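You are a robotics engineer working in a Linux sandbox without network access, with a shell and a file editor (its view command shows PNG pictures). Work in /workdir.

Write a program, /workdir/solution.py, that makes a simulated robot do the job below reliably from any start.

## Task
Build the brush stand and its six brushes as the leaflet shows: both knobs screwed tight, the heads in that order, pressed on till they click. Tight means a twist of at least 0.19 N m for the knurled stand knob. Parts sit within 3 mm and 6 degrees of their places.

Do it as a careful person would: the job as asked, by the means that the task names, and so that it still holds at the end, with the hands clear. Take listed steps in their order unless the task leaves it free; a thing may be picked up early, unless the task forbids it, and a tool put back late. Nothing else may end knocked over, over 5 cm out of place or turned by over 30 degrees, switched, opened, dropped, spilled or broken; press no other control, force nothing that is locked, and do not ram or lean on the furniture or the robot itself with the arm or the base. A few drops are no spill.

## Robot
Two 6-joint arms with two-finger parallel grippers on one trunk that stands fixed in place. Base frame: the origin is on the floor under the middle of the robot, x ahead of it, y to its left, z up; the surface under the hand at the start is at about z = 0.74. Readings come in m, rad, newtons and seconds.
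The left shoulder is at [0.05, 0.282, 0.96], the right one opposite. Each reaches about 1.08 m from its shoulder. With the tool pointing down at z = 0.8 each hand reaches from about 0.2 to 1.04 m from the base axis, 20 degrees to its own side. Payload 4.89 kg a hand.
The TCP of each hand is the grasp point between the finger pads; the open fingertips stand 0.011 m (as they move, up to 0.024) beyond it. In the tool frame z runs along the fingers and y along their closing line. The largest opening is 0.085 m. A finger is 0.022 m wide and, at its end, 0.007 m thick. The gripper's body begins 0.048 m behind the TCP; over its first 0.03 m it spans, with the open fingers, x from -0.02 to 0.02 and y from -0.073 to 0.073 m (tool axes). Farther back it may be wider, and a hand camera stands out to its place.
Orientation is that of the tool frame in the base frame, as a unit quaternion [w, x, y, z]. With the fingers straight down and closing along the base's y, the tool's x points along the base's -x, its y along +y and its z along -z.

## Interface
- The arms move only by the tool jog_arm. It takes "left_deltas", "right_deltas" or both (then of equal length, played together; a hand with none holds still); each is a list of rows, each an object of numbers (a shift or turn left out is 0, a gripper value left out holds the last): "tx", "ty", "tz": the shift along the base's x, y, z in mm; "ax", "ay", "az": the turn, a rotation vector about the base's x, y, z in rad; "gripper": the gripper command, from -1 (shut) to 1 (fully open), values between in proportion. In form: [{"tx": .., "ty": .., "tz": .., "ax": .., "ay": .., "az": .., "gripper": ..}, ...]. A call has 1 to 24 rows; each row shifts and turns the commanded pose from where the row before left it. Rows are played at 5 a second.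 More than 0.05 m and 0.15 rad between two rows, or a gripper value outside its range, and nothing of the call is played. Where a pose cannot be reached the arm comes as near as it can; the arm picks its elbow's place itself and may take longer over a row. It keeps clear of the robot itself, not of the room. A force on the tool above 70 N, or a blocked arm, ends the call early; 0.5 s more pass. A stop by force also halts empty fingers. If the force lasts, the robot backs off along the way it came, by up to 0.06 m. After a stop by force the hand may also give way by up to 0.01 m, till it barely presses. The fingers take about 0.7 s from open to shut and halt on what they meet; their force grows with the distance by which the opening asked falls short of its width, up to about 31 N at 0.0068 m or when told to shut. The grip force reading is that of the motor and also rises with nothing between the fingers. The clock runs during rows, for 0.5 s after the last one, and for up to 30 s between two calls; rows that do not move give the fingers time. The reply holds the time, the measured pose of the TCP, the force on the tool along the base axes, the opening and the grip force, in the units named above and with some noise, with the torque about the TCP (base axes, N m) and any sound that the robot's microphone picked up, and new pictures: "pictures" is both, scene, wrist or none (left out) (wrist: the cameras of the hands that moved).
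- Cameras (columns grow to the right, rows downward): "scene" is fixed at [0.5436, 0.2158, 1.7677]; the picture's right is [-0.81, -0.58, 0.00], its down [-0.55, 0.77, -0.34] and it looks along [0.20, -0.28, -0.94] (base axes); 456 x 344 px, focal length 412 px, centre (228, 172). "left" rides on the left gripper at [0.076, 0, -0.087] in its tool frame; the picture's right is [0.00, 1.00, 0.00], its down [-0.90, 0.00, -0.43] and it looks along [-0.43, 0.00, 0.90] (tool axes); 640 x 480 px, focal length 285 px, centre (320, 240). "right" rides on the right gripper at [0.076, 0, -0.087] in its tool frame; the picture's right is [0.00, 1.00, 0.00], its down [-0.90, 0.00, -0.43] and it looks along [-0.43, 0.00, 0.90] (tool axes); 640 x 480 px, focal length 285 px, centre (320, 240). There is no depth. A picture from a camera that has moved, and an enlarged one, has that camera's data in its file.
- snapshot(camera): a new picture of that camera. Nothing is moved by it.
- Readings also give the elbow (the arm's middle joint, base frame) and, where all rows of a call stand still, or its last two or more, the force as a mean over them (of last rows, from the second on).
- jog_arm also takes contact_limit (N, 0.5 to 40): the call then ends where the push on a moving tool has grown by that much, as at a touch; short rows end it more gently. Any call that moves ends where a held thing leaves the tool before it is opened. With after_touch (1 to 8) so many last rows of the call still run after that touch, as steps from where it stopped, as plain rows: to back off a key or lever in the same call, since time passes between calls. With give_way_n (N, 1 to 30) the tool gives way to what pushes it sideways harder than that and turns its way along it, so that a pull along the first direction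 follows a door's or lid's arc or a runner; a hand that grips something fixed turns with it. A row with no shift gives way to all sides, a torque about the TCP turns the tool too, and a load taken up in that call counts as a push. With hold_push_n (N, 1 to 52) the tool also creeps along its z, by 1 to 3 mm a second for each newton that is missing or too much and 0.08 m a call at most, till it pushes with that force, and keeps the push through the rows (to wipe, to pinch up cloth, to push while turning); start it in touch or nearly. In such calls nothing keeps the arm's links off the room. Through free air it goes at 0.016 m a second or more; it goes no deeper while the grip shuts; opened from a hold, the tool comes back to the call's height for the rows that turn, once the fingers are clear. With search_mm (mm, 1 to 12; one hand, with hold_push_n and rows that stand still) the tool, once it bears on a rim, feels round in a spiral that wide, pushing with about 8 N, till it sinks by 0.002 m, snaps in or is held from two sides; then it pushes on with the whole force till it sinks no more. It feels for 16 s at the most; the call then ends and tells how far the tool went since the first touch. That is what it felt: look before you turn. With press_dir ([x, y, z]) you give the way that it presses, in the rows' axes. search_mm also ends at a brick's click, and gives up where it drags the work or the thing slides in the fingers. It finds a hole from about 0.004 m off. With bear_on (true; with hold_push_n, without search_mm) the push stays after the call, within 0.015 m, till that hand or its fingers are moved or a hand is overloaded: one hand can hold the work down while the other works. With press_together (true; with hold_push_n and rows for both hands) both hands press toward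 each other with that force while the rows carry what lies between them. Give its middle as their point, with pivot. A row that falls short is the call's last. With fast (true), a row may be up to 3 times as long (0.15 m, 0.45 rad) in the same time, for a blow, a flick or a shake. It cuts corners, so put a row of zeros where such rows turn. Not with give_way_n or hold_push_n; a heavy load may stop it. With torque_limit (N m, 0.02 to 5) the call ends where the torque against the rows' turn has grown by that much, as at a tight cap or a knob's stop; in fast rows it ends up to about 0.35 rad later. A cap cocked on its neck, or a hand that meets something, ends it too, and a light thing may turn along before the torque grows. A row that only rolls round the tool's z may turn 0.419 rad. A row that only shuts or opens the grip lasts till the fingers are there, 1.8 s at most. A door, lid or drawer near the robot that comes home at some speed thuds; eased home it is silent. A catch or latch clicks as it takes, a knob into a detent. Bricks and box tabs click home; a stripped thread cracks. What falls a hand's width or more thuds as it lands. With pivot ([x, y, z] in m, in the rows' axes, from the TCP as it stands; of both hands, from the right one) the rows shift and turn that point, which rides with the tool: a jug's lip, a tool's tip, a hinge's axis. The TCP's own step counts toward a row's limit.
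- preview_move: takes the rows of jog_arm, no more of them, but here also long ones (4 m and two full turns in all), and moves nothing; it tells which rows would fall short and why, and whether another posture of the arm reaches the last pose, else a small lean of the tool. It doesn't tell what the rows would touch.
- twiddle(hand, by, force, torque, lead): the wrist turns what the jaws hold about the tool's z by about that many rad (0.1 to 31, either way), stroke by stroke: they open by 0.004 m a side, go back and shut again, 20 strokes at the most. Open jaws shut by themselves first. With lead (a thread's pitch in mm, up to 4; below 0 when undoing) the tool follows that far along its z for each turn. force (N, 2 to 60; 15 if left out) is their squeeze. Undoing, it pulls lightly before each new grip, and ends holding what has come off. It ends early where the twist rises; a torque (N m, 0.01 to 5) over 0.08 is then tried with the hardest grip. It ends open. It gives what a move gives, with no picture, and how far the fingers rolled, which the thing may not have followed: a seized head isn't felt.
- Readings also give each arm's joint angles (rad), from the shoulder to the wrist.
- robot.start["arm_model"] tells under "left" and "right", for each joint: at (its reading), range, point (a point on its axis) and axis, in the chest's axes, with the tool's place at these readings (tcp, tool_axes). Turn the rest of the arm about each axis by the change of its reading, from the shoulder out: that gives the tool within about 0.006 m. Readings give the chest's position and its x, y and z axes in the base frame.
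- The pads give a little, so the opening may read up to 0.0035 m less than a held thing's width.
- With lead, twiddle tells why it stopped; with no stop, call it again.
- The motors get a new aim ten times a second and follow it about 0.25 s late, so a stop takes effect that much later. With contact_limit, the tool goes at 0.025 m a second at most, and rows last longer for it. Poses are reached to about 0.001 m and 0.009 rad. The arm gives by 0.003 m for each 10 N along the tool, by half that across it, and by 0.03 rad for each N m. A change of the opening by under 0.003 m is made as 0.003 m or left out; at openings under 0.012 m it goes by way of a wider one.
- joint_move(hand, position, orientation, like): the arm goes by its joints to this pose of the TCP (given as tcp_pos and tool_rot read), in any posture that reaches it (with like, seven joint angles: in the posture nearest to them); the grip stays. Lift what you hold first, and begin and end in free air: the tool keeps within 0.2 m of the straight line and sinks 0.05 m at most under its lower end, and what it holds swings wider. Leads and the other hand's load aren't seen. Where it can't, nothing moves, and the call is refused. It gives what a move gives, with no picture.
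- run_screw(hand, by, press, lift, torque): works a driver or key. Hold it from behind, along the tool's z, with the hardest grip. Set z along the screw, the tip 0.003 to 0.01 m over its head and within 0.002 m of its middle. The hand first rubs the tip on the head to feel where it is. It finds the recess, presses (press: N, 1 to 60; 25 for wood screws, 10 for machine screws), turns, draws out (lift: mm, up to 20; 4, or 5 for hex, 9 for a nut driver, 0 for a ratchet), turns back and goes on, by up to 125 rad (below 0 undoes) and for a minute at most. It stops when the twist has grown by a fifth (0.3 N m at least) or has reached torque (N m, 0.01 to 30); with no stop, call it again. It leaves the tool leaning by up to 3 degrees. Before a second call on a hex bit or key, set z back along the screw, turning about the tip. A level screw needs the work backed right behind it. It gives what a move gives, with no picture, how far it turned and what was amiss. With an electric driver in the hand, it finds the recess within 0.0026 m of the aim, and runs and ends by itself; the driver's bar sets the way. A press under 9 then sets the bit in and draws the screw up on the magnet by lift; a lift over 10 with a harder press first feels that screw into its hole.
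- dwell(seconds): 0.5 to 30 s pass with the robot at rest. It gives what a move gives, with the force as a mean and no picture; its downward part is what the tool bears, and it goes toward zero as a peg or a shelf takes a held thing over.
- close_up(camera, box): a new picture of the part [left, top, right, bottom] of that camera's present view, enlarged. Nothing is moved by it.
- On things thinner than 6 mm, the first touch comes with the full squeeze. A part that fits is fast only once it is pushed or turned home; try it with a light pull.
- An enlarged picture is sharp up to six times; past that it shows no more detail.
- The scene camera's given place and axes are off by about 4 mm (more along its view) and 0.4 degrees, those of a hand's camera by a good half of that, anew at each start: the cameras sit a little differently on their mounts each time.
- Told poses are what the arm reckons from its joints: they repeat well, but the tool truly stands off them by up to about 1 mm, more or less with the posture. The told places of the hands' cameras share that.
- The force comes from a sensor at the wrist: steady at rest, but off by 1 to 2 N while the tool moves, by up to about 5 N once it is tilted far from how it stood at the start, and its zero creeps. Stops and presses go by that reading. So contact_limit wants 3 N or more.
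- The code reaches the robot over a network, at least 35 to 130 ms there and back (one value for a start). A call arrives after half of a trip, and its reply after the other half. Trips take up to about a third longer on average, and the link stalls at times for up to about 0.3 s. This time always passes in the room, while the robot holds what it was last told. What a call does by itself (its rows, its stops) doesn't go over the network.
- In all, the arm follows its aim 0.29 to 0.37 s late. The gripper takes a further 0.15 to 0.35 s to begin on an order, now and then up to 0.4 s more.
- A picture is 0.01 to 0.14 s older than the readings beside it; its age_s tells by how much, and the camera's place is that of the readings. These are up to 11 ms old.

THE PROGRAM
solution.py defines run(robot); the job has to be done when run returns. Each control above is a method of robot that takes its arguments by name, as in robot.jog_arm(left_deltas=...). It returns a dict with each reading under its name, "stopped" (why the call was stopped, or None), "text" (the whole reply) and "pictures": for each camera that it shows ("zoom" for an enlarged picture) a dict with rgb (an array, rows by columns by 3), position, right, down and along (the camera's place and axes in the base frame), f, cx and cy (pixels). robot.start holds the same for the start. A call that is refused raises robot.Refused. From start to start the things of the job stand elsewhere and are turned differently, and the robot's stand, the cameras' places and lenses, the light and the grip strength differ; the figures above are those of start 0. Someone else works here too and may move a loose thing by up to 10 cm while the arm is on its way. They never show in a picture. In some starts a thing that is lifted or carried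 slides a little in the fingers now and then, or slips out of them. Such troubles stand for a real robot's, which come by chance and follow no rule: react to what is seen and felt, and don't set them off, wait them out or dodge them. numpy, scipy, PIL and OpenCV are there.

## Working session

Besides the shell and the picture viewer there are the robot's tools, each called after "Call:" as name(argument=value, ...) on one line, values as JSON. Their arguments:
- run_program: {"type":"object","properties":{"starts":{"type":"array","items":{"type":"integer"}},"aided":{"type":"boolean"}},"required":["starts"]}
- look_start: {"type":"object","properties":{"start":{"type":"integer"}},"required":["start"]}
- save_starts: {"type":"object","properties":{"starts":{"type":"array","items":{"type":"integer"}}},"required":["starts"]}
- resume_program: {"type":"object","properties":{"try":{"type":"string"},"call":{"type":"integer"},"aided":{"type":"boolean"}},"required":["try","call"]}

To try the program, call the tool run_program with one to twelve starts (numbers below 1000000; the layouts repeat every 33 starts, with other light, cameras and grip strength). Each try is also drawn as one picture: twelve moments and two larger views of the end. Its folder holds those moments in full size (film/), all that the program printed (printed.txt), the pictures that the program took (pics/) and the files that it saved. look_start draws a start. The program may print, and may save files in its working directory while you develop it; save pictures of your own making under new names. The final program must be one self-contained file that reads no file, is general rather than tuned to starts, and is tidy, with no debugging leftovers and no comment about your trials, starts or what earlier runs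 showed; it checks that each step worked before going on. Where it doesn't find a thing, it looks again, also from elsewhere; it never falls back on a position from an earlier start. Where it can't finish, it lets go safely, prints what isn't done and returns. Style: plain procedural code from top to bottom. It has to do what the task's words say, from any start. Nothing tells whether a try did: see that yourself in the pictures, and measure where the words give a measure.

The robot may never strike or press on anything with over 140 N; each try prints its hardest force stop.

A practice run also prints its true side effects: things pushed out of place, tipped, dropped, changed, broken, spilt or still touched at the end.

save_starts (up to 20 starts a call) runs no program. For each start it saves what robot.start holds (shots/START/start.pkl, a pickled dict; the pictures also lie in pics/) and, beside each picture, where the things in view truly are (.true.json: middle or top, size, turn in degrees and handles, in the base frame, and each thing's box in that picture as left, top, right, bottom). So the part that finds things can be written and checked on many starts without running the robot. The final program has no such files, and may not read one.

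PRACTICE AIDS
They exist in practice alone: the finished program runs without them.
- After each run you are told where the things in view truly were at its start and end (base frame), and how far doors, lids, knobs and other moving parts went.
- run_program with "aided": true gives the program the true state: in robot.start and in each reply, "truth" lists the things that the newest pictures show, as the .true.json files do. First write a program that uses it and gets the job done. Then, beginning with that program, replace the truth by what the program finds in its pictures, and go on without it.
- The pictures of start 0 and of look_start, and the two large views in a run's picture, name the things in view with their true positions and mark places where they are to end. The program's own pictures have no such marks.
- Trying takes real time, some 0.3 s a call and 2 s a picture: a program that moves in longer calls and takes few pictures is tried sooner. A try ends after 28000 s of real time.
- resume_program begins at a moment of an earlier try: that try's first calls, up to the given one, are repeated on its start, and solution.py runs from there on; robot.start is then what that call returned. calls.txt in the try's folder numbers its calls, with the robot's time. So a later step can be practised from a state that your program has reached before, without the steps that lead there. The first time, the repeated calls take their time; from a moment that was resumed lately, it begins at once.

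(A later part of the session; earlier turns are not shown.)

```bash
cd /workdir; cat src/3_move.py src/4_find.py
```

```text
# ---------------------------------------------------------------- Moving

ROBOT = {"clicks": 0, "upset": False}
STAND = {hand: np.eye(4) for hand in SIDE}
MOUNT = {hand: np.eye(4) for hand in SIDE}
WHITE = {hand: np.full(3, 180, np.float32) for hand in SIDE}
PARTS = []
HELD = {}


class Setback(Exception):
    """A step went wrong in a way that a new attempt may get round."""


def call(control, **arguments):
    try:
        reply = getattr(ROBOT["controls"], control)(**arguments)
    except ROBOT["controls"].Refused as refusal:
        raise Setback(f"{control} was refused: {refusal}")
    if "left_tcp_pos" in reply:
        ROBOT["reply"] = reply
        ROBOT["clicks"] += "snap" in reply["text"]
    return reply


def tool(hand):
    w, x, y, z = ROBOT["reply"][hand + "_tool_rot"]
    told = pose_of(1000 * np.array(ROBOT["reply"][hand + "_tcp_pos"]), Rotation.from_quat([x, y, z, w]).as_matrix())
    return inverse(STAND[hand]) @ told


def opening(hand):
    return 1000 * ROBOT["reply"][hand + "_opening"]


def posture(hand, pose):
    """For a tool pose: the reach to spare, the wrist's roll, and the places of the three wrist joints."""
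    base = moved(inverse(STAND[hand]), np.multiply(ARM_BASE, (1, SIDE[hand], 1)))
    along = pose[:3, 2]
    wrist = pose[:3, 3] - TOOL * along
    out = wrist - base
    bearing = np.arctan2(out[1], out[0]) + SIDE[hand] * np.arcsin(min(ARM_OFFSET / np.hypot(*out[:2]), 1))
    across = np.array([-np.sin(bearing), np.cos(bearing), 0])
    back = unit(np.cross(across, along))
    forearm_end = wrist + WRIST * back + SIDE[hand] * ARM_OFFSET * across
    roll = np.arctan2(np.cross(back, pose[:3, 0]) @ along, back @ pose[:3, 0])
    spare = UPPER_ARM + FOREARM - np.linalg.norm(forearm_end - base)
    return spare, roll, np.array([wrist, wrist + WRIST * back, forearm_end])


def reach(hand, pose):
    """The reach to spare at a pose; below zero where the arm cannot take it."""
    spare, roll, _ = posture(hand, pose)
    return min(spare, 100 * (MOST_ROLL - abs(roll)), 380 - spare)


def drawn_in(hand, pose):
    """The pose, drawn toward the arm's base if it is out of reach."""
    inward = unit((moved(inverse(STAND[hand]), np.multiply(ARM_BASE, (1, SIDE[hand], 1))) - pose[:3, 3]) * (1, 1, 0))
    while posture(hand, pose)[0] < 4:
        pose = shifted(pose, 2 * inward)
    return pose


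def course(hand, start, goal):
    """Poses, a row apart, along a straight way on which the wrist's roll stays within its range."""
    rolls = posture(hand, start)[1], posture(hand, goal)[1]
    distance = np.linalg.norm(goal[:3, 3] - start[:3, 3])
    swing = np.arccos(np.clip(start[:3, 2] @ goal[:3, 2], -1, 1))
    count = int(max(distance / 45, (np.hypot(swing, rolls[1] - rolls[0]) + distance / 900) / 0.13)) + 1
    poses = []
    for share in np.arange(1, count) / count:
        along = unit(start[:3, 2] * (1 - share) + goal[:3, 2] * share)
        side = unit(np.cross(along, start[:3, 0]))
        pose = pose_of(start[:3, 3] * (1 - share) + goal[:3, 3] * share, np.column_stack([np.cross(side, along), side, along]))
        missing = rolls[0] * (1 - share) + rolls[1] * share - posture(hand, pose)[1]
        poses.append(drawn_in(hand, pose @ motion([0, 0, 0, 0, 0, missing])))
    return poses + [goal]


def row(hand, shift=(0, 0, 0), rotation=(0, 0, 0)):
    numbers = [*STAND[hand][:3, :3] @ shift, *STAND[hand][:3, :3] @ rotation]
    return dict(zip(("tx", "ty", "tz", "ax", "ay", "az"), map(float, numbers)))


def play(hand, rows, **options):
    for first in range(0, len(rows), 24):
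        reply = call("jog_arm", **{hand + "_deltas": rows[first:first + 24]}, **options)
        if reply["stopped"]:
            break
    return reply


def follow(hand, poses, width=None):
    """Moves through the poses in free air, opening to a width on the way, and comes to rest."""
    rows = []
    for start, goal in zip([tool(hand)] + poses, poses):
        shift = goal[:3, 3] - start[:3, 3]
        rotation = Rotation.from_matrix(goal[:3, :3] @ start[:3, :3].T).as_rotvec()
        count = int(max(np.linalg.norm(shift) / 49, np.linalg.norm(rotation) / 0.148)) + 1
        rows += [row(hand, shift / count, rotation / count) for _ in range(count)]
    if width is not None:
        rows[len(rows) // 2]["gripper"] = float(np.clip(width / 42.5 - 1, -1, 1))
    stopped = play(hand, rows + [row(hand)] * 2)["stopped"]
    if not stopped and np.linalg.norm(poses[-1][:3, 3] - tool(hand)[:3, 3]) > 6:
        call("dwell", seconds=1)
    if stopped or np.linalg.norm(poses[-1][:3, 3] - tool(hand)[:3, 3]) > 9:
        raise Setback(f"the {hand} hand did not get where it was sent ({stopped or 'it fell short'})")


def slide(hand, shift):
    play(hand, [row(hand, shift)])


def feel(hand, shift, force=5, step=4):
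    """Moves until the push on the tool has grown by that force, and tells whether it did."""
    count = int(np.linalg.norm(shift) / step) + 1
    return bool(play(hand, [row(hand, np.divide(shift, count))] * count, contact_limit=force)["stopped"])


def press(hand, force):
    play(hand, [row(hand)] * 4, hold_push_n=force, press_dir=[0, 0, -1])


def set_jaws(hand, width):
    play(hand, [{"gripper": float(np.clip(width / 42.5 - 1, -1, 1))}])


# ---------------------------------------------------------------- Keeping clear

@functools.cache
def beads(kind):
    """A part as a string of balls: their middles and radii."""
    if kind == "rail":
        return np.linspace((0, -160, -10), (0, 160, -10), 28), np.full(28, 18.5)
    corners = SHAPES[kind]["corners"]
    heights, rings = np.unique(corners[:, 2], return_inverse=True)
    radii = np.zeros(len(heights))
    np.maximum.at(radii, rings, np.hypot(corners[:, 0], corners[:, 1]))
    stops = np.linspace(0, heights[-1], int(heights[-1] / 5) + 1)
    return stops[:, None] * Z, np.interp(stops, heights, radii)


def obstacles(parts):
    """The fixtures, the leaning leaflet and the parts, each as boxes that stand on the table."""
    boxes = FIXTURES + [(0, 0, 2000, 2000, 0, TABLE)]
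    foot = max([LEAFLET_FOOT] + [moved(part["pose"], SHAPES[part["kind"]]["corners"])[:, 0].max() for part in PARTS
                                 if part["pose"][0, 3] > 100 and abs(part["pose"][1, 3]) < LEAFLET_HALF_WIDTH + 40])
    slope = [0, 5, 10, 20, 30, 45, 60, 80, 100, 130, 160, 200]
    boxes += [(foot + 200 + near, 0, 200, LEAFLET_HALF_WIDTH, 0, TABLE + 1.2 * far) for near, far in zip(slope, slope[1:])]
    for part in parts:
        middles, radii = beads(part["kind"])
        middles = moved(part["pose"], middles)
        tops = middles[:, 2] + radii * (1 if part["kind"] == "rail" else np.hypot(*part["pose"][:2, 2]))
        boxes += [(*middle[:2], 0, 0, radius, top) for middle, radius, top in zip(middles, radii, tops)]
    return np.array(boxes, float)


def distances(points, boxes):
    """Level distances from each point to each box."""
    gaps = np.maximum(abs(points[:, None, :2] - boxes[:, :2]) - boxes[:, 2:4], 0)
    return np.hypot(gaps[..., 0], gaps[..., 1]) - boxes[:, 4]


def headroom(points, boxes, margin):
    """How far the points may sink before one meets a box that is within the margin to its side."""
    points = points[points[:, 2] <= max(boxes[:, 5].max() + 40, points[:, 2].min())]
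    low, high = points.min(axis=0), points.max(axis=0)
    near = np.all(abs((low + high)[:2] / 2 - boxes[:, :2]) < (high - low)[:2] / 2 + boxes[:, 2:4] + boxes[:, 4:5] + np.max(margin), axis=1)
    heights = points[:, 2:] - boxes[near, 5]
    return np.where(distances(points, boxes[near]) <= np.reshape(margin, (-1, 1, 1)), heights, 999).min(axis=(1, 2))


def ground(point):
    boxes = np.array([BASE_BOX, MAT_BOX])
    return max([TABLE, *boxes[distances(point[None], boxes)[0] <= 0, 5]])


@functools.cache
def hand_points(width):
    """Points on the hand's skin, in tool axes; all but the pads are given 3 mm more."""
    points = []
    for low, high in gripper_boxes(width):
        spacing, more = (5.5, 0) if high[2] > 0 else (13, 3)
        counts = np.ceil((high - low) / spacing).astype(int)
        cells = np.array([cell for cell in np.ndindex(*counts + 1) if 0 in cell or any(counts == cell)])
        points.append(low - more + cells / counts * (high - low + 2 * more))
    return np.vstack(points)


def body_points(hand, pose, width, load=np.zeros((0, 3))):
    """Points on the hand, on its load and under the wrist's joints, at a tool pose."""
    under = posture(hand, pose)[2][:, None] + np.array([(0, 0, -65), (45, 0, -50), (-45, 0, -50), (0, 45, -50), (0, -45, -50)])
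    return np.vstack([moved(pose, hand_points(round(width))), moved(pose, load), *under])


def travel(hand, goal, width=None, load=np.zeros((0, 3)), lowest=-999):
    """Goes up, across and down to the goal, no higher than the things on the way ask for."""
    start, boxes = tool(hand), obstacles(PARTS)
    widest = max(opening(hand), width or 0)
    level = max(lowest, min(start[2, 3], goal[2, 3]))
    for _ in range(6):
        ends = [drawn_in(hand, shifted(pose, max(level - pose[2, 3], 0) * Z)) for pose in (start, goal)]
        across = course(hand, *ends)
        halves = [shifted(a, (b[:3, 3] - a[:3, 3]) * share) for a, b in zip(ends[:1] + across, across) for share in (0.33, 0.67)]
        room = min(headroom(body_points(hand, pose, widest, load), boxes, 12)[0] for pose in across[:-1] + halves)
        if room > 10:
            break
        level += 14 - room
    legs = [course(hand, start, ends[0]), across, course(hand, ends[1], goal)]
    raised = [ends[0][2, 3] > start[2, 3] + 1, True, ends[1][2, 3] > goal[2, 3] + 1]
    poses = [pose for leg, needed in zip(legs, raised) if needed for pose in leg + 2 * leg[-1:]]
    follow(hand, poses[:-3] + [goal], width)


def park(hand):
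    home = inverse(STAND[hand]) @ pose_of((560, 470 * SIDE[hand], 1010), pointing(0, 0))
    if np.linalg.norm(home[:3, 3] - tool(hand)[:3, 3]) > 20:
        travel(hand, home, 85, lowest=min(home[2, 3], tool(hand)[2, 3] + 60))


def other(hand):
    return "left" if hand == "right" else "right"


def make_room(hand):
    park(other(hand))


# ---------------------------------------------------------------- Finding the stand and the parts

def develop(picture):
    """Balances a picture's colours and places its camera by what is known of that hand now."""
    hand = picture["hand"]
    rgb = picture["raw"] / WHITE[hand]
    picture.update(rgb=rgb, hsv=cv2.cvtColor(cv2.GaussianBlur(rgb, (0, 0), 0.8), cv2.COLOR_RGB2HSV), maps={},
                   camera=inverse(STAND[hand]) @ picture["told"] @ MOUNT[hand])
    return picture


def photograph(hand, spot=None, span=None):
    """A picture by the hand's camera: all of its view, or enlarged to a span of mm round a spot."""
    if spot is None:
        shot = call("snapshot", camera=hand)["pictures"][hand]
    else:
        point = moved(inverse(tool(hand) @ pose_of(CAMERA_PLACE, CAMERA_AXES) @ MOUNT[hand]), spot)
        size = np.array([640, 480]) * np.clip(span * 285 / max(point[2], 50) / 480, 1 / 6, 1)
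        corner = np.clip(project({"f": 285, "centre": (320, 240)}, point) - size / 2, 0, (640, 480) - size)
        shot = call("close_up", camera=hand, box=[*map(float, corner), *map(float, corner + size)])["pictures"]["zoom"]
    axes = Rotation.from_matrix(np.column_stack([shot["right"], shot["down"], shot["along"]])).as_matrix()
    return develop({"hand": hand, "raw": np.asarray(shot["rgb"], np.float32), "f": shot["f"], "opening": opening(hand),
                    "holding": hand in HELD, "centre": np.array([shot["cx"], shot["cy"]]), "told": pose_of(1000 * np.array(shot["position"]), axes)})


def viewing(spot, heading, tilt, distance):
    """The tool pose from which the camera sees the spot at that distance, clear of the fingers."""
    axes = pointing(heading, tilt)
    sight = axes @ CAMERA_AXES @ unit(np.array([0, -0.1, 1]))
    return pose_of(np.subtract(spot, distance * sight + axes @ CAMERA_PLACE), axes)


def look_from(hand, spot, heading, tilt, distance):
    pose = drawn_in(hand, viewing(spot, heading, tilt, distance))
    room = headroom(body_points(hand, pose, 85), obstacles(PARTS), 15)[0]
    travel(hand, drawn_in(hand, shifted(pose, max(20 - room, 0) * Z)), 85)


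def base_in(picture):
    """Where the row of dark holes in the marble lies in a picture, and how well it shows."""
    xs, ys = np.arange(600, 1000.0), np.arange(-450, 450.0)
    cells = np.stack([*np.meshgrid(xs, ys, indexing="ij"), np.full((len(xs), len(ys)), 740 - TABLE)], axis=-1)
    points = moved(inverse(picture["told"]), cells)
    grey = sample(picture["rgb"].mean(axis=2), project(picture, points)) * in_view(picture, points.reshape(-1, 3)).reshape(cells.shape[:2])
    spot = cv2.blur(grey, (5, 5))
    around = np.sort([np.roll(spot, step, axis) for step in (-14, 14) for axis in (0, 1)], axis=0)[0]
    dark = np.clip((around - spot) / np.percentile(grey, 90), 0, 0.3)
    best = 0, None
    for yaw in range(-12, 13):
        holes = np.rint([turn(Z, yaw) @ (y * Y) for y in HANDLE_HOLES + POST_HOLES]).astype(int)
        score = np.mean([np.roll(dark, -hole[:2], (0, 1)) for hole in holes], axis=0) / 0.3
        if score.max() > best[0]:
            best = score.max(), pose_of(cells[np.unravel_index(score.argmax(), score.shape)], turn(Z, yaw))
    return best


def find_base():
    for hand, x, y in (("left", 700, 80), ("right", 700, -80), ("left", 760, 200), ("right", 760, -200)):
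        make_room(hand)
        follow(hand, course(hand, tool(hand), pose_of((x, y, 1040), pointing(0, 0))))
        score, pose = base_in(photograph(hand))
        if score > 0.6:
            STAND.update(left=pose, right=pose)
            PARTS.extend({"kind": kind, "pose": pose_of(place), "score": 1, "built": False} for kind, place in RACKED)
            return hand
    raise Setback("the marble base was not found")


def calibrate(hand):
    """Measures, from the base's holes seen from several sides, where the stand is and how the camera sits."""
    side, pictures = SIDE[hand], []
    for x, y, heading, tilt in CALIBRATION_VIEWS:
        look_from(hand, (x, side * y, 0), side * heading, tilt, 200)
        pictures.append(photograph(hand, (x, side * y, 0), 200))
    marble = np.array([(x, y, 0) for x in (-28, -16, 16, 28) for y in range(-140, 140, 5)])
    shades = []
    for picture in pictures:
        points = moved(inverse(picture["camera"]), marble)
        shades.append(sample(picture["raw"], project(picture, points))[in_view(picture, points)])
    WHITE[hand] = np.percentile(np.vstack(shades), 70, axis=0).astype(np.float32)
    pictures = [develop(picture) for picture in pictures]

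    def stand(x):
        return STAND[hand] @ motion([*x[6:9], 0, 0, x[9]])

    x = fit_edges("base", pictures, lambda x, picture: inverse(picture["told"] @ motion(x)) @ stand(x),
                  [2.5, 2.5, 4, 0.005, 0.005, 0.005, 5, 5, 3, 0.02], 9, np.zeros(10))
    STAND[hand], MOUNT[hand] = stand(x), motion(x)
    return np.median([contrast(develop(picture), "base", np.eye(4))[0] for picture in pictures]) > 0.3


def loose(*kinds):
    return [part for part in PARTS if not part["built"] and (part["kind"] in kinds or not kinds)]


def others(part):
    return [known for known in PARTS if known is not part]


def forget(part):
    PARTS[:] = others(part)


def place_of(part):
    return middle(part["kind"], part["pose"])


def apart(part, another):
    return np.linalg.norm(place_of(part) - place_of(another))


def centre(part):
    return moved(part["pose"], SHAPES[part["kind"]]["corners"][:, 2].max() / 2 * Z)


def picture_of(hand, part):
    return photograph(hand, centre(part), SHAPES[part["kind"]]["size"] + 50)


def plain(part):
    return part["score"] > {"knob": 0.7, "handle": 0.65, "rail": 0.35}.get(part["kind"], 0.5)


def accounted_for(picture, place):
    """Whether the line of sight to a place passes through a part that is well known."""
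    eye = picture["camera"][:3, 3]
    for part in PARTS:
        middles, radii = beads(part["kind"])
        misses = np.linalg.norm(np.cross(moved(part["pose"], middles) - eye, unit(place - eye)), axis=1)
        if part["score"] > 0.8 and part["kind"] != "rail" and np.any(misses < radii + 2):
            return True
    return False


def scan(hand, kinds):
    """Notes the parts of these kinds, all of one first colour, that the camera sees from where it is."""
    shape, wide = SHAPES[kinds[0]], photograph(hand)
    for place in patches(wide, shape["colours"][0]):
        if not accounted_for(wide, place):
            picture = photograph(hand, place, max(135, 1.6 * shape["size"]))
            place = min(patches(picture, shape["colours"][0]) or [place], key=lambda near: np.linalg.norm(near - place))
            part = max((recognise(picture, kind, place) for kind in kinds), key=lambda part: part["score"])
            if plain(part):
                same = [known for known in PARTS if apart(part, known) < 14 or known["kind"] == part["kind"]
                        and (apart(part, known) < 22 or part["kind"] in HEADS + ["rail"])]
                if all(part["score"] > known["score"] and not known["built"] for known in same):
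                    for known in same:
                        forget(known)
                    PARTS.append(part | {"built": False})


def survey(hand, kinds, enough, swing=0):
    """Looks over the hand's side of the work area, until enough is found."""
    side = SIDE[hand]
    for x, y, heading, tilt in SURVEY_VIEWS:
        if not enough():
            make_room(hand)
            look_from(hand, (x, side * y, MAT), side * heading + swing, tilt, 350)
            scan(hand, kinds)


def nearer_hand(spot):
    return "left" if moved(STAND["left"], spot)[1] > 0 else "right"


def search(kind, last_seen):
    """Looks for a part round where it was last seen, then all over the work area, twice."""
    kinds = HEADS + ["knob"] if SHAPES[kind]["colours"][0] == "gold" else [kind]
    hand, known = nearer_hand(last_seen), len(loose(kind))

    def found():
        return len(loose(kind)) > known

    for heading in (0, 70, -70):
        if not found():
            make_room(hand)
            look_from(hand, (*last_seen[:2], MAT), heading, 5, 320)
            scan(hand, kinds)
    for swing, looking in itertools.product((0, 50), (hand, other(hand))):
        survey(looking, kinds, found, swing)
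    if not loose(kind):
        raise Setback(f"no {kind} was found")


def viewpoints(hand, part):
    """The two tool poses, well apart, from which the hand's camera best sees a part."""
    spot, all_boxes, in_the_way = centre(part), obstacles(PARTS), obstacles(others(part))
    marks, views = moved(part["pose"], beads(part["kind"])[0][::2]), []
    for heading, tilt, distance in itertools.product(range(-150, 151, 30), (-10, 10, 30), (190, 250, 320)):
        pose = viewing(spot, heading, tilt, distance)
        if reach(hand, pose) > 5 and headroom(body_points(hand, pose, 85), all_boxes, 12)[0] > 20:
            eye = moved(pose, CAMERA_PLACE)
            hidden = np.mean([headroom(np.linspace(mark, eye, 30)[1:], in_the_way, 2)[0] < 0 for mark in marks])
            ray = unit(spot - eye)
            along = abs(ray @ part["pose"][:3, 2])
            slant = max(0.6 - along, 0) if part["kind"] in ("knob", "rail") else max(along - 0.7, 0)
            views.append((6 * hidden + 6 * slant + distance / 120 + abs(heading) / 150, ray, pose))
    pairs = [(a[0] + b[0] + 12 * max(a[1] @ b[1] - 0.75, 0), a[2], b[2]) for a, b in itertools.combinations(views, 2)]
    if not pairs:
        raise Setback(f"the {hand} hand cannot get a look at the {part['kind']}")
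    return sorted(min(pairs, key=lambda pair: pair[0])[1:], key=lambda pose: np.linalg.norm(pose[:3] - tool(hand)[:3]))


def levelled(kind, pose):
    """A round part's pose with its y level; one that all but stands on the ground is taken to stand straight."""
    along = pose[:3, 2]
    if kind in ("post", "rail"):
        return pose
    spot, lean = middle(kind, pose), np.degrees(np.arccos(np.clip(along[2], -1, 1)))
    if kind == "knob" and abs(along[2]) > 0.99:
        lean = 180 * (along[2] < 0)
    if kind == "knob" and lean in (0, 180) and abs(spot[2] - 9 - ground(spot)) < 2:
        spot[2] = ground(spot) + 9
    return resting(kind, spot, leaning(np.degrees(np.arctan2(along[1], along[0])), lean))


def inspect(hand, part):
    """Measures a part, and its loose neighbours, from two sides; tells whether it is there."""
    make_room(hand)
    kind, pictures = part["kind"], []
    for pose in viewpoints(hand, part):
        travel(hand, pose, 85)
        pictures.append(picture_of(hand, part))
    for near in loose("knob", *HEADS):
        if near is not part and apart(near, part) < 60:
            pose, score = refine(near["kind"], near["pose"], pictures, LYING_SPREAD, span=14)
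            if score > 0.75:
                near["pose"] = levelled(near["kind"], pose)
    if part["built"] or kind == "rail" or kind in ("post", "handle") and part["pose"][2, 2] > 0.9:
        fits = [refine(kind, part["pose"], pictures, [2, 2, 2, 0.02, 0.02, 0.03])]
    else:
        guesses = [part] + [recognise(picture, kind, place_of(part)) for picture in pictures]
        fits = [refine(kind, guess["pose"], pictures, LYING_SPREAD, span=14) for guess in guesses if guess["score"]]
    pose, part["score"] = max(fits, key=lambda fit: fit[1])
    if kind == "knob" and not part["built"] and sum(hole_on_top(picture, pose) for picture in pictures) > 0:
        pose = pose @ pose_of(18 * Z, turn(Y, 180))
    if plain(part):
        part.update(pose=levelled(kind, pose), measured=hand)
    return plain(part)
```

```bash
cd /workdir; cat src/5_plan.py src/6_handle.py
```

```text
# ---------------------------------------------------------------- Planning grips

@functools.cache
def spins(kind):
    """The turns about its axis after which a part is the same."""
    return [pose_of(axes=turn(Z, angle)) for angle in range(0, 360, {"post": 90, "rail": 180}.get(kind, 10))]


def clear(hand, pose, width, boxes, margin=1.5):
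    return headroom(body_points(hand, pose, width), boxes, margin)[0] > 1.1


def reachable(hand, pose, lift):
    return min(reach(hand, pose), reach(hand, shifted(pose, lift * Z)))


def awkwardness(hand, pose):
    """A cost for a tool pose: it grows with the turn and tilt of the closing line, and as the reach runs out."""
    return np.arccos(np.clip(pose[1, 1], -1, 1)) / 4 + 4 * abs(pose[2, 1]) + 10 / (max(reach(hand, pose), 0) + 10)


@functools.cache
def crossings(kind, for_fitting):
    """Tool poses in a part's frame that have the fingers either side of it and the TCP level with its axis, each
    with a cost and the width between the fingers. Any that holds it will do for shifting a part."""
    (tilts, heights), held, size = GRIPS[kind], SHAPES[kind]["width"], SHAPES[kind]["corners"][:, 2].max()
    middles, radii = beads(kind)
    stations = [(height, held) for height in heights]
    if not for_fitting and kind == "knob":
        tilts, stations = (0, 45, 15, 30, 55, 135, 125, 90, 150, 165, 180), [(9, held)]
    elif not for_fitting and kind in HEADS:
        tilts = (80, 65, 95, 50, 110, 125)
        stations = [(height, 2 * radii[abs(middles[:, 2] - height) < 11].max())
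                    for height in (5, 0, -4, 12, middles[radii[7:].argmax() + 7, 2])]
    elif not for_fitting and kind != "rail":
        tilts, stations = (80, 65, 95, 50, 110, 125), [(size / 2, held), (size / 4, held)]
    ways = [(0.3 * first + 0.4 * second, pose_of(height * Z, pointing(90 * (kind == "rail"), tilt)), width)
            for first, tilt in enumerate(tilts) for second, (height, width) in enumerate(stations)]
    if not for_fitting and size < 72 and kind != "rail":
        ways += [(3 + abs(aside) / 5, pose_of((0, aside, size / 2), np.column_stack([Y, Z, X])), size) for aside in (0, 5, -5)]
    flips = [pose_of(axes=turn(Z, angle)) for angle in ((0,) if for_fitting else (0, 180))]
    return [(cost, spin @ pose @ flip, width) for cost, pose, width in ways for spin in spins(kind) for flip in flips]


def grips(hand, part, boxes, for_fitting, margin=1.5):
    """Yields ways to take a part without touching the boxes, best first."""
    kind, options = part["kind"], []
    for cost, crossing, held in crossings(kind, for_fitting):
        pose = part["pose"] @ crossing
        if pose[2, 2] < -0.4 and abs(pose[2, 1]) < 0.6 and reach(hand, pose) > -15:
            options.append((cost + awkwardness(hand, pose), pose, held))
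    depths = (8, 6.5, 5.5, 4.5, 3.5)
    if for_fitting and kind != "rail" and part["pose"][2, 2] > 0.9:
        depths = (13, 10, 8) if kind == "knob" else (16, 12)
    elif kind in ("post", "handle"):
        depths += (2, 0.5, -1, -2.5, -4)
    for cost, crossing, held in sorted(options, key=lambda option: option[0]):
        # A slanting pad reaches past the part's axis with its corner.
        slant = crossing[:3, :3].T @ part["pose"][:3, 2]
        poses = [shifted(crossing, (depth - fingertip(held)) * crossing[:3, 2]) for depth in depths
                 if depth > 3 or depth * abs(slant[0]) + 11 * abs(slant[2]) > 4.5]
        poses = [pose for pose in poses if reachable(hand, pose, 45) > 3]
        if not poses or not clear(hand, poses[-1], held, boxes, margin):
            continue
        lengthwise = abs(crossing[:3, 1] @ part["pose"][:3, 2]) > 0.9
        around = boxes if lengthwise else np.vstack([boxes, obstacles([part])])
        for pose, width in itertools.product(poses, held + np.array([14, 9, 3 + 2 * margin, 22])):
            if width < 85 and clear(hand, pose, width, around, margin) and clear(hand, pose, held, boxes, margin):
                yield {"hand": hand, "cost": cost, "grip": inverse(pose) @ part["pose"], "held": held, "width": width}
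                break


def placing(kind, way, target, boxes):
    """The best of the target's like poses in which a part so held can be set, and its cost; None if none."""
    hand, options = way["hand"], []
    for spin in spins(kind):
        pose = target @ spin @ inverse(way["grip"])
        if pose[2, 2] < -0.2 and reachable(hand, pose, 75 if kind == "handle" else 35) > 3:
            options.append((awkwardness(hand, pose), target @ spin, pose))
    for cost, like, pose in sorted(options, key=lambda option: option[0])[:9]:
        if all(clear(hand, pose, way["held"] + more, boxes, 1) for more in (4, 10)):
            return like, cost
    return None


def plan_fitting(part, target, hands):
    """The best way to take a part straight to its target; None if there is none."""
    boxes, ways = obstacles(others(part)), []
    for hand in hands:
        for way in itertools.islice(grips(hand, part, boxes, True), 12):
            placed = placing(part["kind"], way, target, boxes)
            if placed:
                ways.append(way | {"cost": way["cost"] + placed[1]})
                break
    return min(ways, key=lambda way: way["cost"], default=None)


def free_places(part, upright):
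    """Yields poses, nearest first, in which a part could rest on the mat's open front, within both hands' reach."""
    kind, boxes = part["kind"], obstacles(PARTS)
    boxes, (middles, radii) = boxes[boxes[:, 5] > MAT], beads(kind)
    if upright:
        height, choices = SHAPES[kind]["middle"], [np.eye(3)]
    else:
        height = attitudes(kind)[0][0]
        choices = [leaning(heading, 85 if kind in HEADS else 90) for heading in (0, 45, -45, 90, -90, 180)]
    spots = [np.array([x, y - STAND["left"][1, 3], MAT + height]) for x in (-165, -150, -80) for y in range(-210, 211, 15)]
    for room, spot in itertools.product((18, 9), sorted(spots, key=lambda spot: abs(spot[1] - part["pose"][1, 3]) / 3 + spot[0])):
        for pose in (resting(kind, spot, axes) for axes in choices):
            places = moved(pose, middles)
            if np.min(distances(places, boxes) - radii[:, None]) > room and np.all(distances(places, np.array([MAT_BOX]))[:, 0] <= 0) \
                    and places[:, 0].min() > -185:
                yield pose


def rests(part):
    """The lots of free places to try for a part, best first: a knob is stood up if it can be."""
    ways = {"knob": (True, False), "rail": (True,)}.get(part["kind"], (False,))
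    return [list(itertools.islice(free_places(part, upright), 12)) for upright in ways]


def setting_down(part, way, places):
    """The first of the places on which a part so held can be set, from 1 mm above; None if none."""
    boxes = obstacles(others(part))
    for place in places:
        placed = placing(part["kind"], way, shifted(place, Z), boxes)
        if placed:
            return placed[0]
    return None


def plan_shifting(part, hands):
    """The best way to move a part to a free place; None if there is none."""
    boxes, lots = obstacles(others(part)), rests(part)
    for margin in (1.5, 0.5):
        ways = [way for hand in hands for way in itertools.islice(grips(hand, part, boxes, False, margin), 30)]
        for places, way in itertools.product(lots, sorted(ways, key=lambda way: way["cost"])):
            place = setting_down(part, way, places)
            if place is not None:
                return way | {"place": place}
    return None


def can_be_taken(part, parts):
    return any(next(grips(hand, part, obstacles(parts), False), None) for hand in SIDE)


def pushers(part, direction, distance):
    """Yields the hands and tool poses from which shut fingers can push a part that far."""
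    middles, radii = beads(part["kind"])
    places, boxes = moved(part["pose"], middles), obstacles(others(part))
    spot = np.average(places, axis=0, weights=radii ** 2)
    start = spot - (np.max((spot - places) @ direction + radii) + 17) * direction
    start[2] = max(ground(start), ground(spot)) + 3
    heading = np.degrees(np.arctan2(direction[1], direction[0]))
    for outward, roll, hand in itertools.product((0, 12, 25), (0, 180, 90, -90), SIDE):
        axes = turn(Y, -outward) @ pointing(heading + roll, 0)
        pose = pose_of(start - fingertip(0) * axes[:, 2] + 0.2 * outward * Z, axes)
        path = [shifted(pose, step * direction) for step in np.linspace(0, distance + 6, 9)]
        if all(reachable(hand, step, 45) > 3 and clear(hand, step, 0, boxes) for step in path):
            yield hand, pose


def plan_pushing(part):
    """A way to push a part from where it cannot be taken to where it can, as (hand, tool pose, shift); None if none."""
    middles, radii = beads(part["kind"])
    places, walls = moved(part["pose"], middles), obstacles(others(part))
    walls = walls[walls[:, 5] > ground(centre(part)) + 2]
    gaps = np.min(distances(places, walls) - radii[:, None], axis=0)
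    directions = [turn(Z, heading) @ X for heading in range(0, 360, 15)]
    directions.sort(key=lambda direction: -abs(direction @ part["pose"][:3, 2]))
    for distance, direction in itertools.product((25, 45, 70, 100), directions):
        path = [places + step * direction for step in np.linspace(5, distance, 8)]
        if all(np.all(np.min(distances(step, walls) - radii[:, None], axis=0) > np.minimum(gaps, 2) - 1.5) for step in path) \
                and ground(centre(part) + (distance + 15) * direction) == ground(centre(part)) \
                and np.all(distances(path[-1], np.array([WORK_AREA])) <= 0) and path[-1][:, 0].min() > -215:
            pusher = next(pushers(part, direction, distance), None)
            if pusher and can_be_taken(part | {"pose": shifted(part["pose"], (distance - 6) * direction)}, others(part)):
                return *pusher, distance * direction
    return None


# ---------------------------------------------------------------- Taking and setting down

def measure(hand, part):
    """Has the hand measure a loose part; one that is no longer there is looked for."""
    if part.get("measured") != hand and not inspect(hand, part):
        forget(part)
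        search(part["kind"], place_of(part))
        raise Setback(f"the {part['kind']} was not where it had been")


def prepare(part, plan):
    """The way to take a part that plan(hands) finds, once the hand that takes it has measured it; None if none."""
    way = plan(SIDE)
    first = way["hand"] if way else nearer_hand(place_of(part))
    for hand in (first, other(first)):
        if hand == first or plan([hand]):
            measure(hand, part)
            way = plan([hand])
            if way:
                return way
    return None


def held_pose(way):
    return tool(way["hand"]) @ way["grip"]


def check_hold(way):
    if not -6 < opening(way["hand"]) - way["held"] < 4:
        raise Setback(f"the {way['hand']} hand does not hold the {way['part']['kind']}")


def grasp(part, way):
    """Closes the fingers on a part, after a last look at it."""
    hand, kind = way["hand"], part["kind"]
    make_room(hand)
    travel(hand, shifted(part["pose"] @ inverse(way["grip"]), 45 * Z), way["width"])
    pose, score = refine(kind, part["pose"], [picture_of(hand, part)], [1.5, 1.5, 0.05, 0.002, 0.002, 0.03])
    part["measured"], drift = None, np.linalg.norm(pose[:3, 3] - part["pose"][:3, 3])
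    if score < 0.55 * part["score"] or drift > 4:
        raise Setback(f"the {kind} has moved")
    if drift > 1.2 and kind in HEADS + ["knob"]:
        part["pose"] = pose
    goal = part["pose"] @ inverse(way["grip"])
    follow(hand, [shifted(goal, 45 * Z)])
    if feel(hand, goal[:3, 3] - tool(hand)[:3, 3]):
        if tool(hand)[2, 3] > goal[2, 3] + 2.5:
            raise Setback(f"the fingers met something on their way to the {kind}")
        slide(hand, Z)
    set_jaws(hand, 0)
    # The pads centre and square the part, but leave it as it lay within their own plane.
    landing = inverse(tool(hand)) @ goal
    way.update(part=part, grip=motion([landing[0, 3], 0, landing[2, 3], 0, landing[0, 2], 0]) @ way["grip"])
    check_hold(way)
    forget(part)
    HELD[hand] = way


def look_at_grip(way):
    """Sees whether the part has slid down in the fingers, or the rail swung, and notes how it sits now."""
    hand, kind, before = way["hand"], way["part"]["kind"], held_pose(way)
    check_hold(way)
    picture, closing = picture_of(hand, {"kind": kind, "pose": before}), tool(hand)[:3, 1]
    slip = max(np.arange(-3, 20.0), key=lambda slip: contrast(picture, kind, shifted(before, -slip * Z))[0] - 0.002 * abs(slip))
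    ahead = unit(np.cross(closing, Z))
    pivot = pose_of(moved(tool(hand), fingertip(way["held"]) * Z), np.column_stack([ahead, closing, np.cross(ahead, closing)]))
    spread = [0.05, 0.3, 1.5, 0.002, 0.02 if kind == "rail" else 0.001, 0.002]
    pose, score = refine(kind, shifted(before, -slip * Z), [picture], spread, pivot, 3.5)
    if score < 0.25:
        raise Setback(f"the {kind} does not sit well in the fingers")
    corners = SHAPES[kind]["corners"]
    if np.linalg.norm(moved(pose, corners) - moved(before, corners), axis=1).max() > 2.2:
        way["grip"] = inverse(tool(hand)) @ pose


def take(part, way):
    grasp(part, way)
    follow(way["hand"], [shifted(tool(way["hand"]), 45 * Z)])
    look_at_grip(way)


def carry(way, pose):
    """Brings the held part to a pose in free air."""
    kind = way["part"]["kind"]
    middles, radii = beads(kind)
    load = np.vstack([middles + side * radii[:, None] for side in (X, -X, Y, -Y)])
    travel(way["hand"], pose @ inverse(way["grip"]), load=moved(way["grip"], load))
    check_hold(way)


def aim(way, pose):
    """Brings the held part to a pose as exactly as the arm can. A swing of the wrist lets it land anew."""
    hand = way["hand"]
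    follow(hand, [pose @ inverse(way["grip"])])
    for _ in range(6):
        if way["part"]["kind"] != "rail" or abs(held_pose(way)[:3, 1] @ pose[:3, 0]) < 0.002:
            break
        goal = pose @ inverse(way["grip"])
        follow(hand, [pose_of(goal[:3, 3], turn(Z, 2.5) @ goal[:3, :3]), goal])
    miss = (pose[:3, 3] - held_pose(way)[:3, 3]) * (1, 1, 0)
    if np.linalg.norm(miss) > 0.5:
        slide(hand, miss)


def hops(pitch):
    """Level offsets in widening rings."""
    rings = [(0, 1), (1, 6), (1.9, 10)]
    return [radius * pitch * turn(Z, 360 * k / count) @ X for radius, count in rings for k in range(count)]


def lower_in(way, pose, entry, caught):
    """Lowers the held part toward a pose, into or onto what takes it. That begins at the entry's height, and the part
    is in once it is lower than caught. Where it meets a rim, it is lifted a little and tried beside."""
    hand, kind = way["hand"], way["part"]["kind"]
    carry(way, shifted(pose, (entry + 20 - pose[2, 3]) * Z))
    look_at_grip(way)
    level = entry + 8
    for hop in hops(1.1 if kind == "rail" else 1.5):
        trial = shifted(pose, hop + (level - pose[2, 3]) * Z)
        through_rail = kind == "handle" and level < entry - 25
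        if through_rail:
            # Its foot is swung about the rail's hole.
            trial = trial @ motion([0, 0, 0, *np.cross(hop, Z) @ pose[:3, :3] / (RAIL_TOP - 4 - level)])
        aim(way, trial)
        feel(hand, (pose[2, 3] - 3 - level) * Z, 5, 3 if kind == "handle" else 2)
        press(hand, 6 if kind in ("rail", "knob") else 10)
        check_hold(way)
        if held_pose(way)[2, 3] < caught:
            return
        level = held_pose(way)[2, 3] + 6
        slide(hand, 9 * Z)
        if kind != "handle" or level > entry - 25:
            look_at_grip(way)
    raise Setback(f"the {kind} did not go in")


def let_go(way, built=False, height=None):
    """Opens the fingers, draws them back and notes where the part is left; a built one is taken to be at its height."""
    hand, part, pose = way["hand"], way["part"], held_pose(way)
    if built:
        pose[2, 3] = height
    part.update(pose=levelled(part["kind"], pose), built=built, measured=None)
    del HELD[hand]
    PARTS.append(part)
    if built and part["kind"] != "knob":
        slide(hand, np.clip(0.4 * ROBOT["reply"][hand + "_wrist_force"][2], 0, 7) * Z)
    set_jaws(hand, way["held"] + 10)
    back = -tool(hand)[:3, 2] if pose[2, 2] > 0.9 else Z
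    follow(hand, [shifted(tool(hand), 40 * back)])


def set_down(way, pose):
    """Puts the held part down at a pose: on the ground, or in a rack."""
    rim = headroom(pose[None, :3, 3], obstacles([]), 0)[0]
    if rim < -5:
        lower_in(way, pose, pose[2, 3] - rim, pose[2, 3] + 5)
    else:
        carry(way, shifted(pose, 20 * Z))
        feel(way["hand"], -22 * Z, 4, 2)
    let_go(way)


def put_aside(way):
    """Puts down a part that could not be fitted: a loose one on a free place if there is one, else where it was."""
    part = way["part"]
    places = [setting_down(part, way, places) for places in rests(part) if part["kind"] in HEADS + ["knob"]]
    set_down(way, next((place for place in places if place is not None), part["pose"]))


def push(part, hand, pose, shift):
    """Pushes a part along the ground with the shut fingers."""
    make_room(hand)
    travel(hand, shifted(pose, 45 * Z), 0)
    part["measured"] = None
    if not feel(hand, pose[:3, 3] - tool(hand)[:3, 3]):
        feel(hand, shift + 6 * unit(shift), 7)
        part["pose"] = shifted(part["pose"], (tool(hand)[:3, 3] - pose[:3, 3] - 6 * unit(shift)) * (1, 1, 0))
        slide(hand, -4 * unit(shift))
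    follow(hand, [shifted(tool(hand), 45 * Z)])


def shift(part):
    """Moves a part to a free place if a hand can take it, and tells whether it did."""
    way = prepare(part, lambda hands: plan_shifting(part, hands))
    if way:
        take(part, way)
        set_down(way, way["place"])
    return bool(way)


def get_at(part):
    """Does one thing toward having a part where a hand can take it as it should: shifts it, or a neighbour that is
    in the way, or else pushes one of them. Tells whether there was anything to do."""
    near = sorted((known for known in loose("knob", *HEADS) if known is not part and apart(known, part) < 80),
                  key=lambda known: apart(known, part))
    if shift(part):
        return True
    if can_be_taken(part, [known for known in others(part) if not any(known is one for one in near)]):
        if any(shift(neighbour) for neighbour in near):
            return True
    for candidate in [part] + near:
        plan = plan_pushing(candidate)
        if plan:
            push(candidate, *plan)
            return True
    return any(shift(neighbour) for neighbour in near)


def recover():
    """Brings both hands back to free air, empty. A part that has left the fingers is noted where it was last held."""
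    for hand in SIDE:
        way = HELD.get(hand)
        if way and opening(hand) > 6:
            feel(hand, max(FITS[way["part"]["kind"]][0] + 10 - held_pose(way)[2, 3], 10) * Z, 15)
        if way and opening(hand) > 6:
            put_aside(way)
        elif way:
            del HELD[hand]
            PARTS.append(way["part"] | {"pose": held_pose(way), "measured": None})
        elif tool(hand)[2, 3] < 130:
            set_jaws(hand, opening(hand) + 6)
            feel(hand, 45 * Z, 10)
    ROBOT["upset"] = False


def persist(attempts, step, *arguments):
    """Repeats a step until it tells that it is done; tells whether it did."""
    for _ in range(attempts):
        try:
            if ROBOT["upset"]:
                recover()
            if step(*arguments):
                return True
        except Setback as setback:
            ROBOT["upset"] = True
            print(f"Setback: {setback}")
    return False
```

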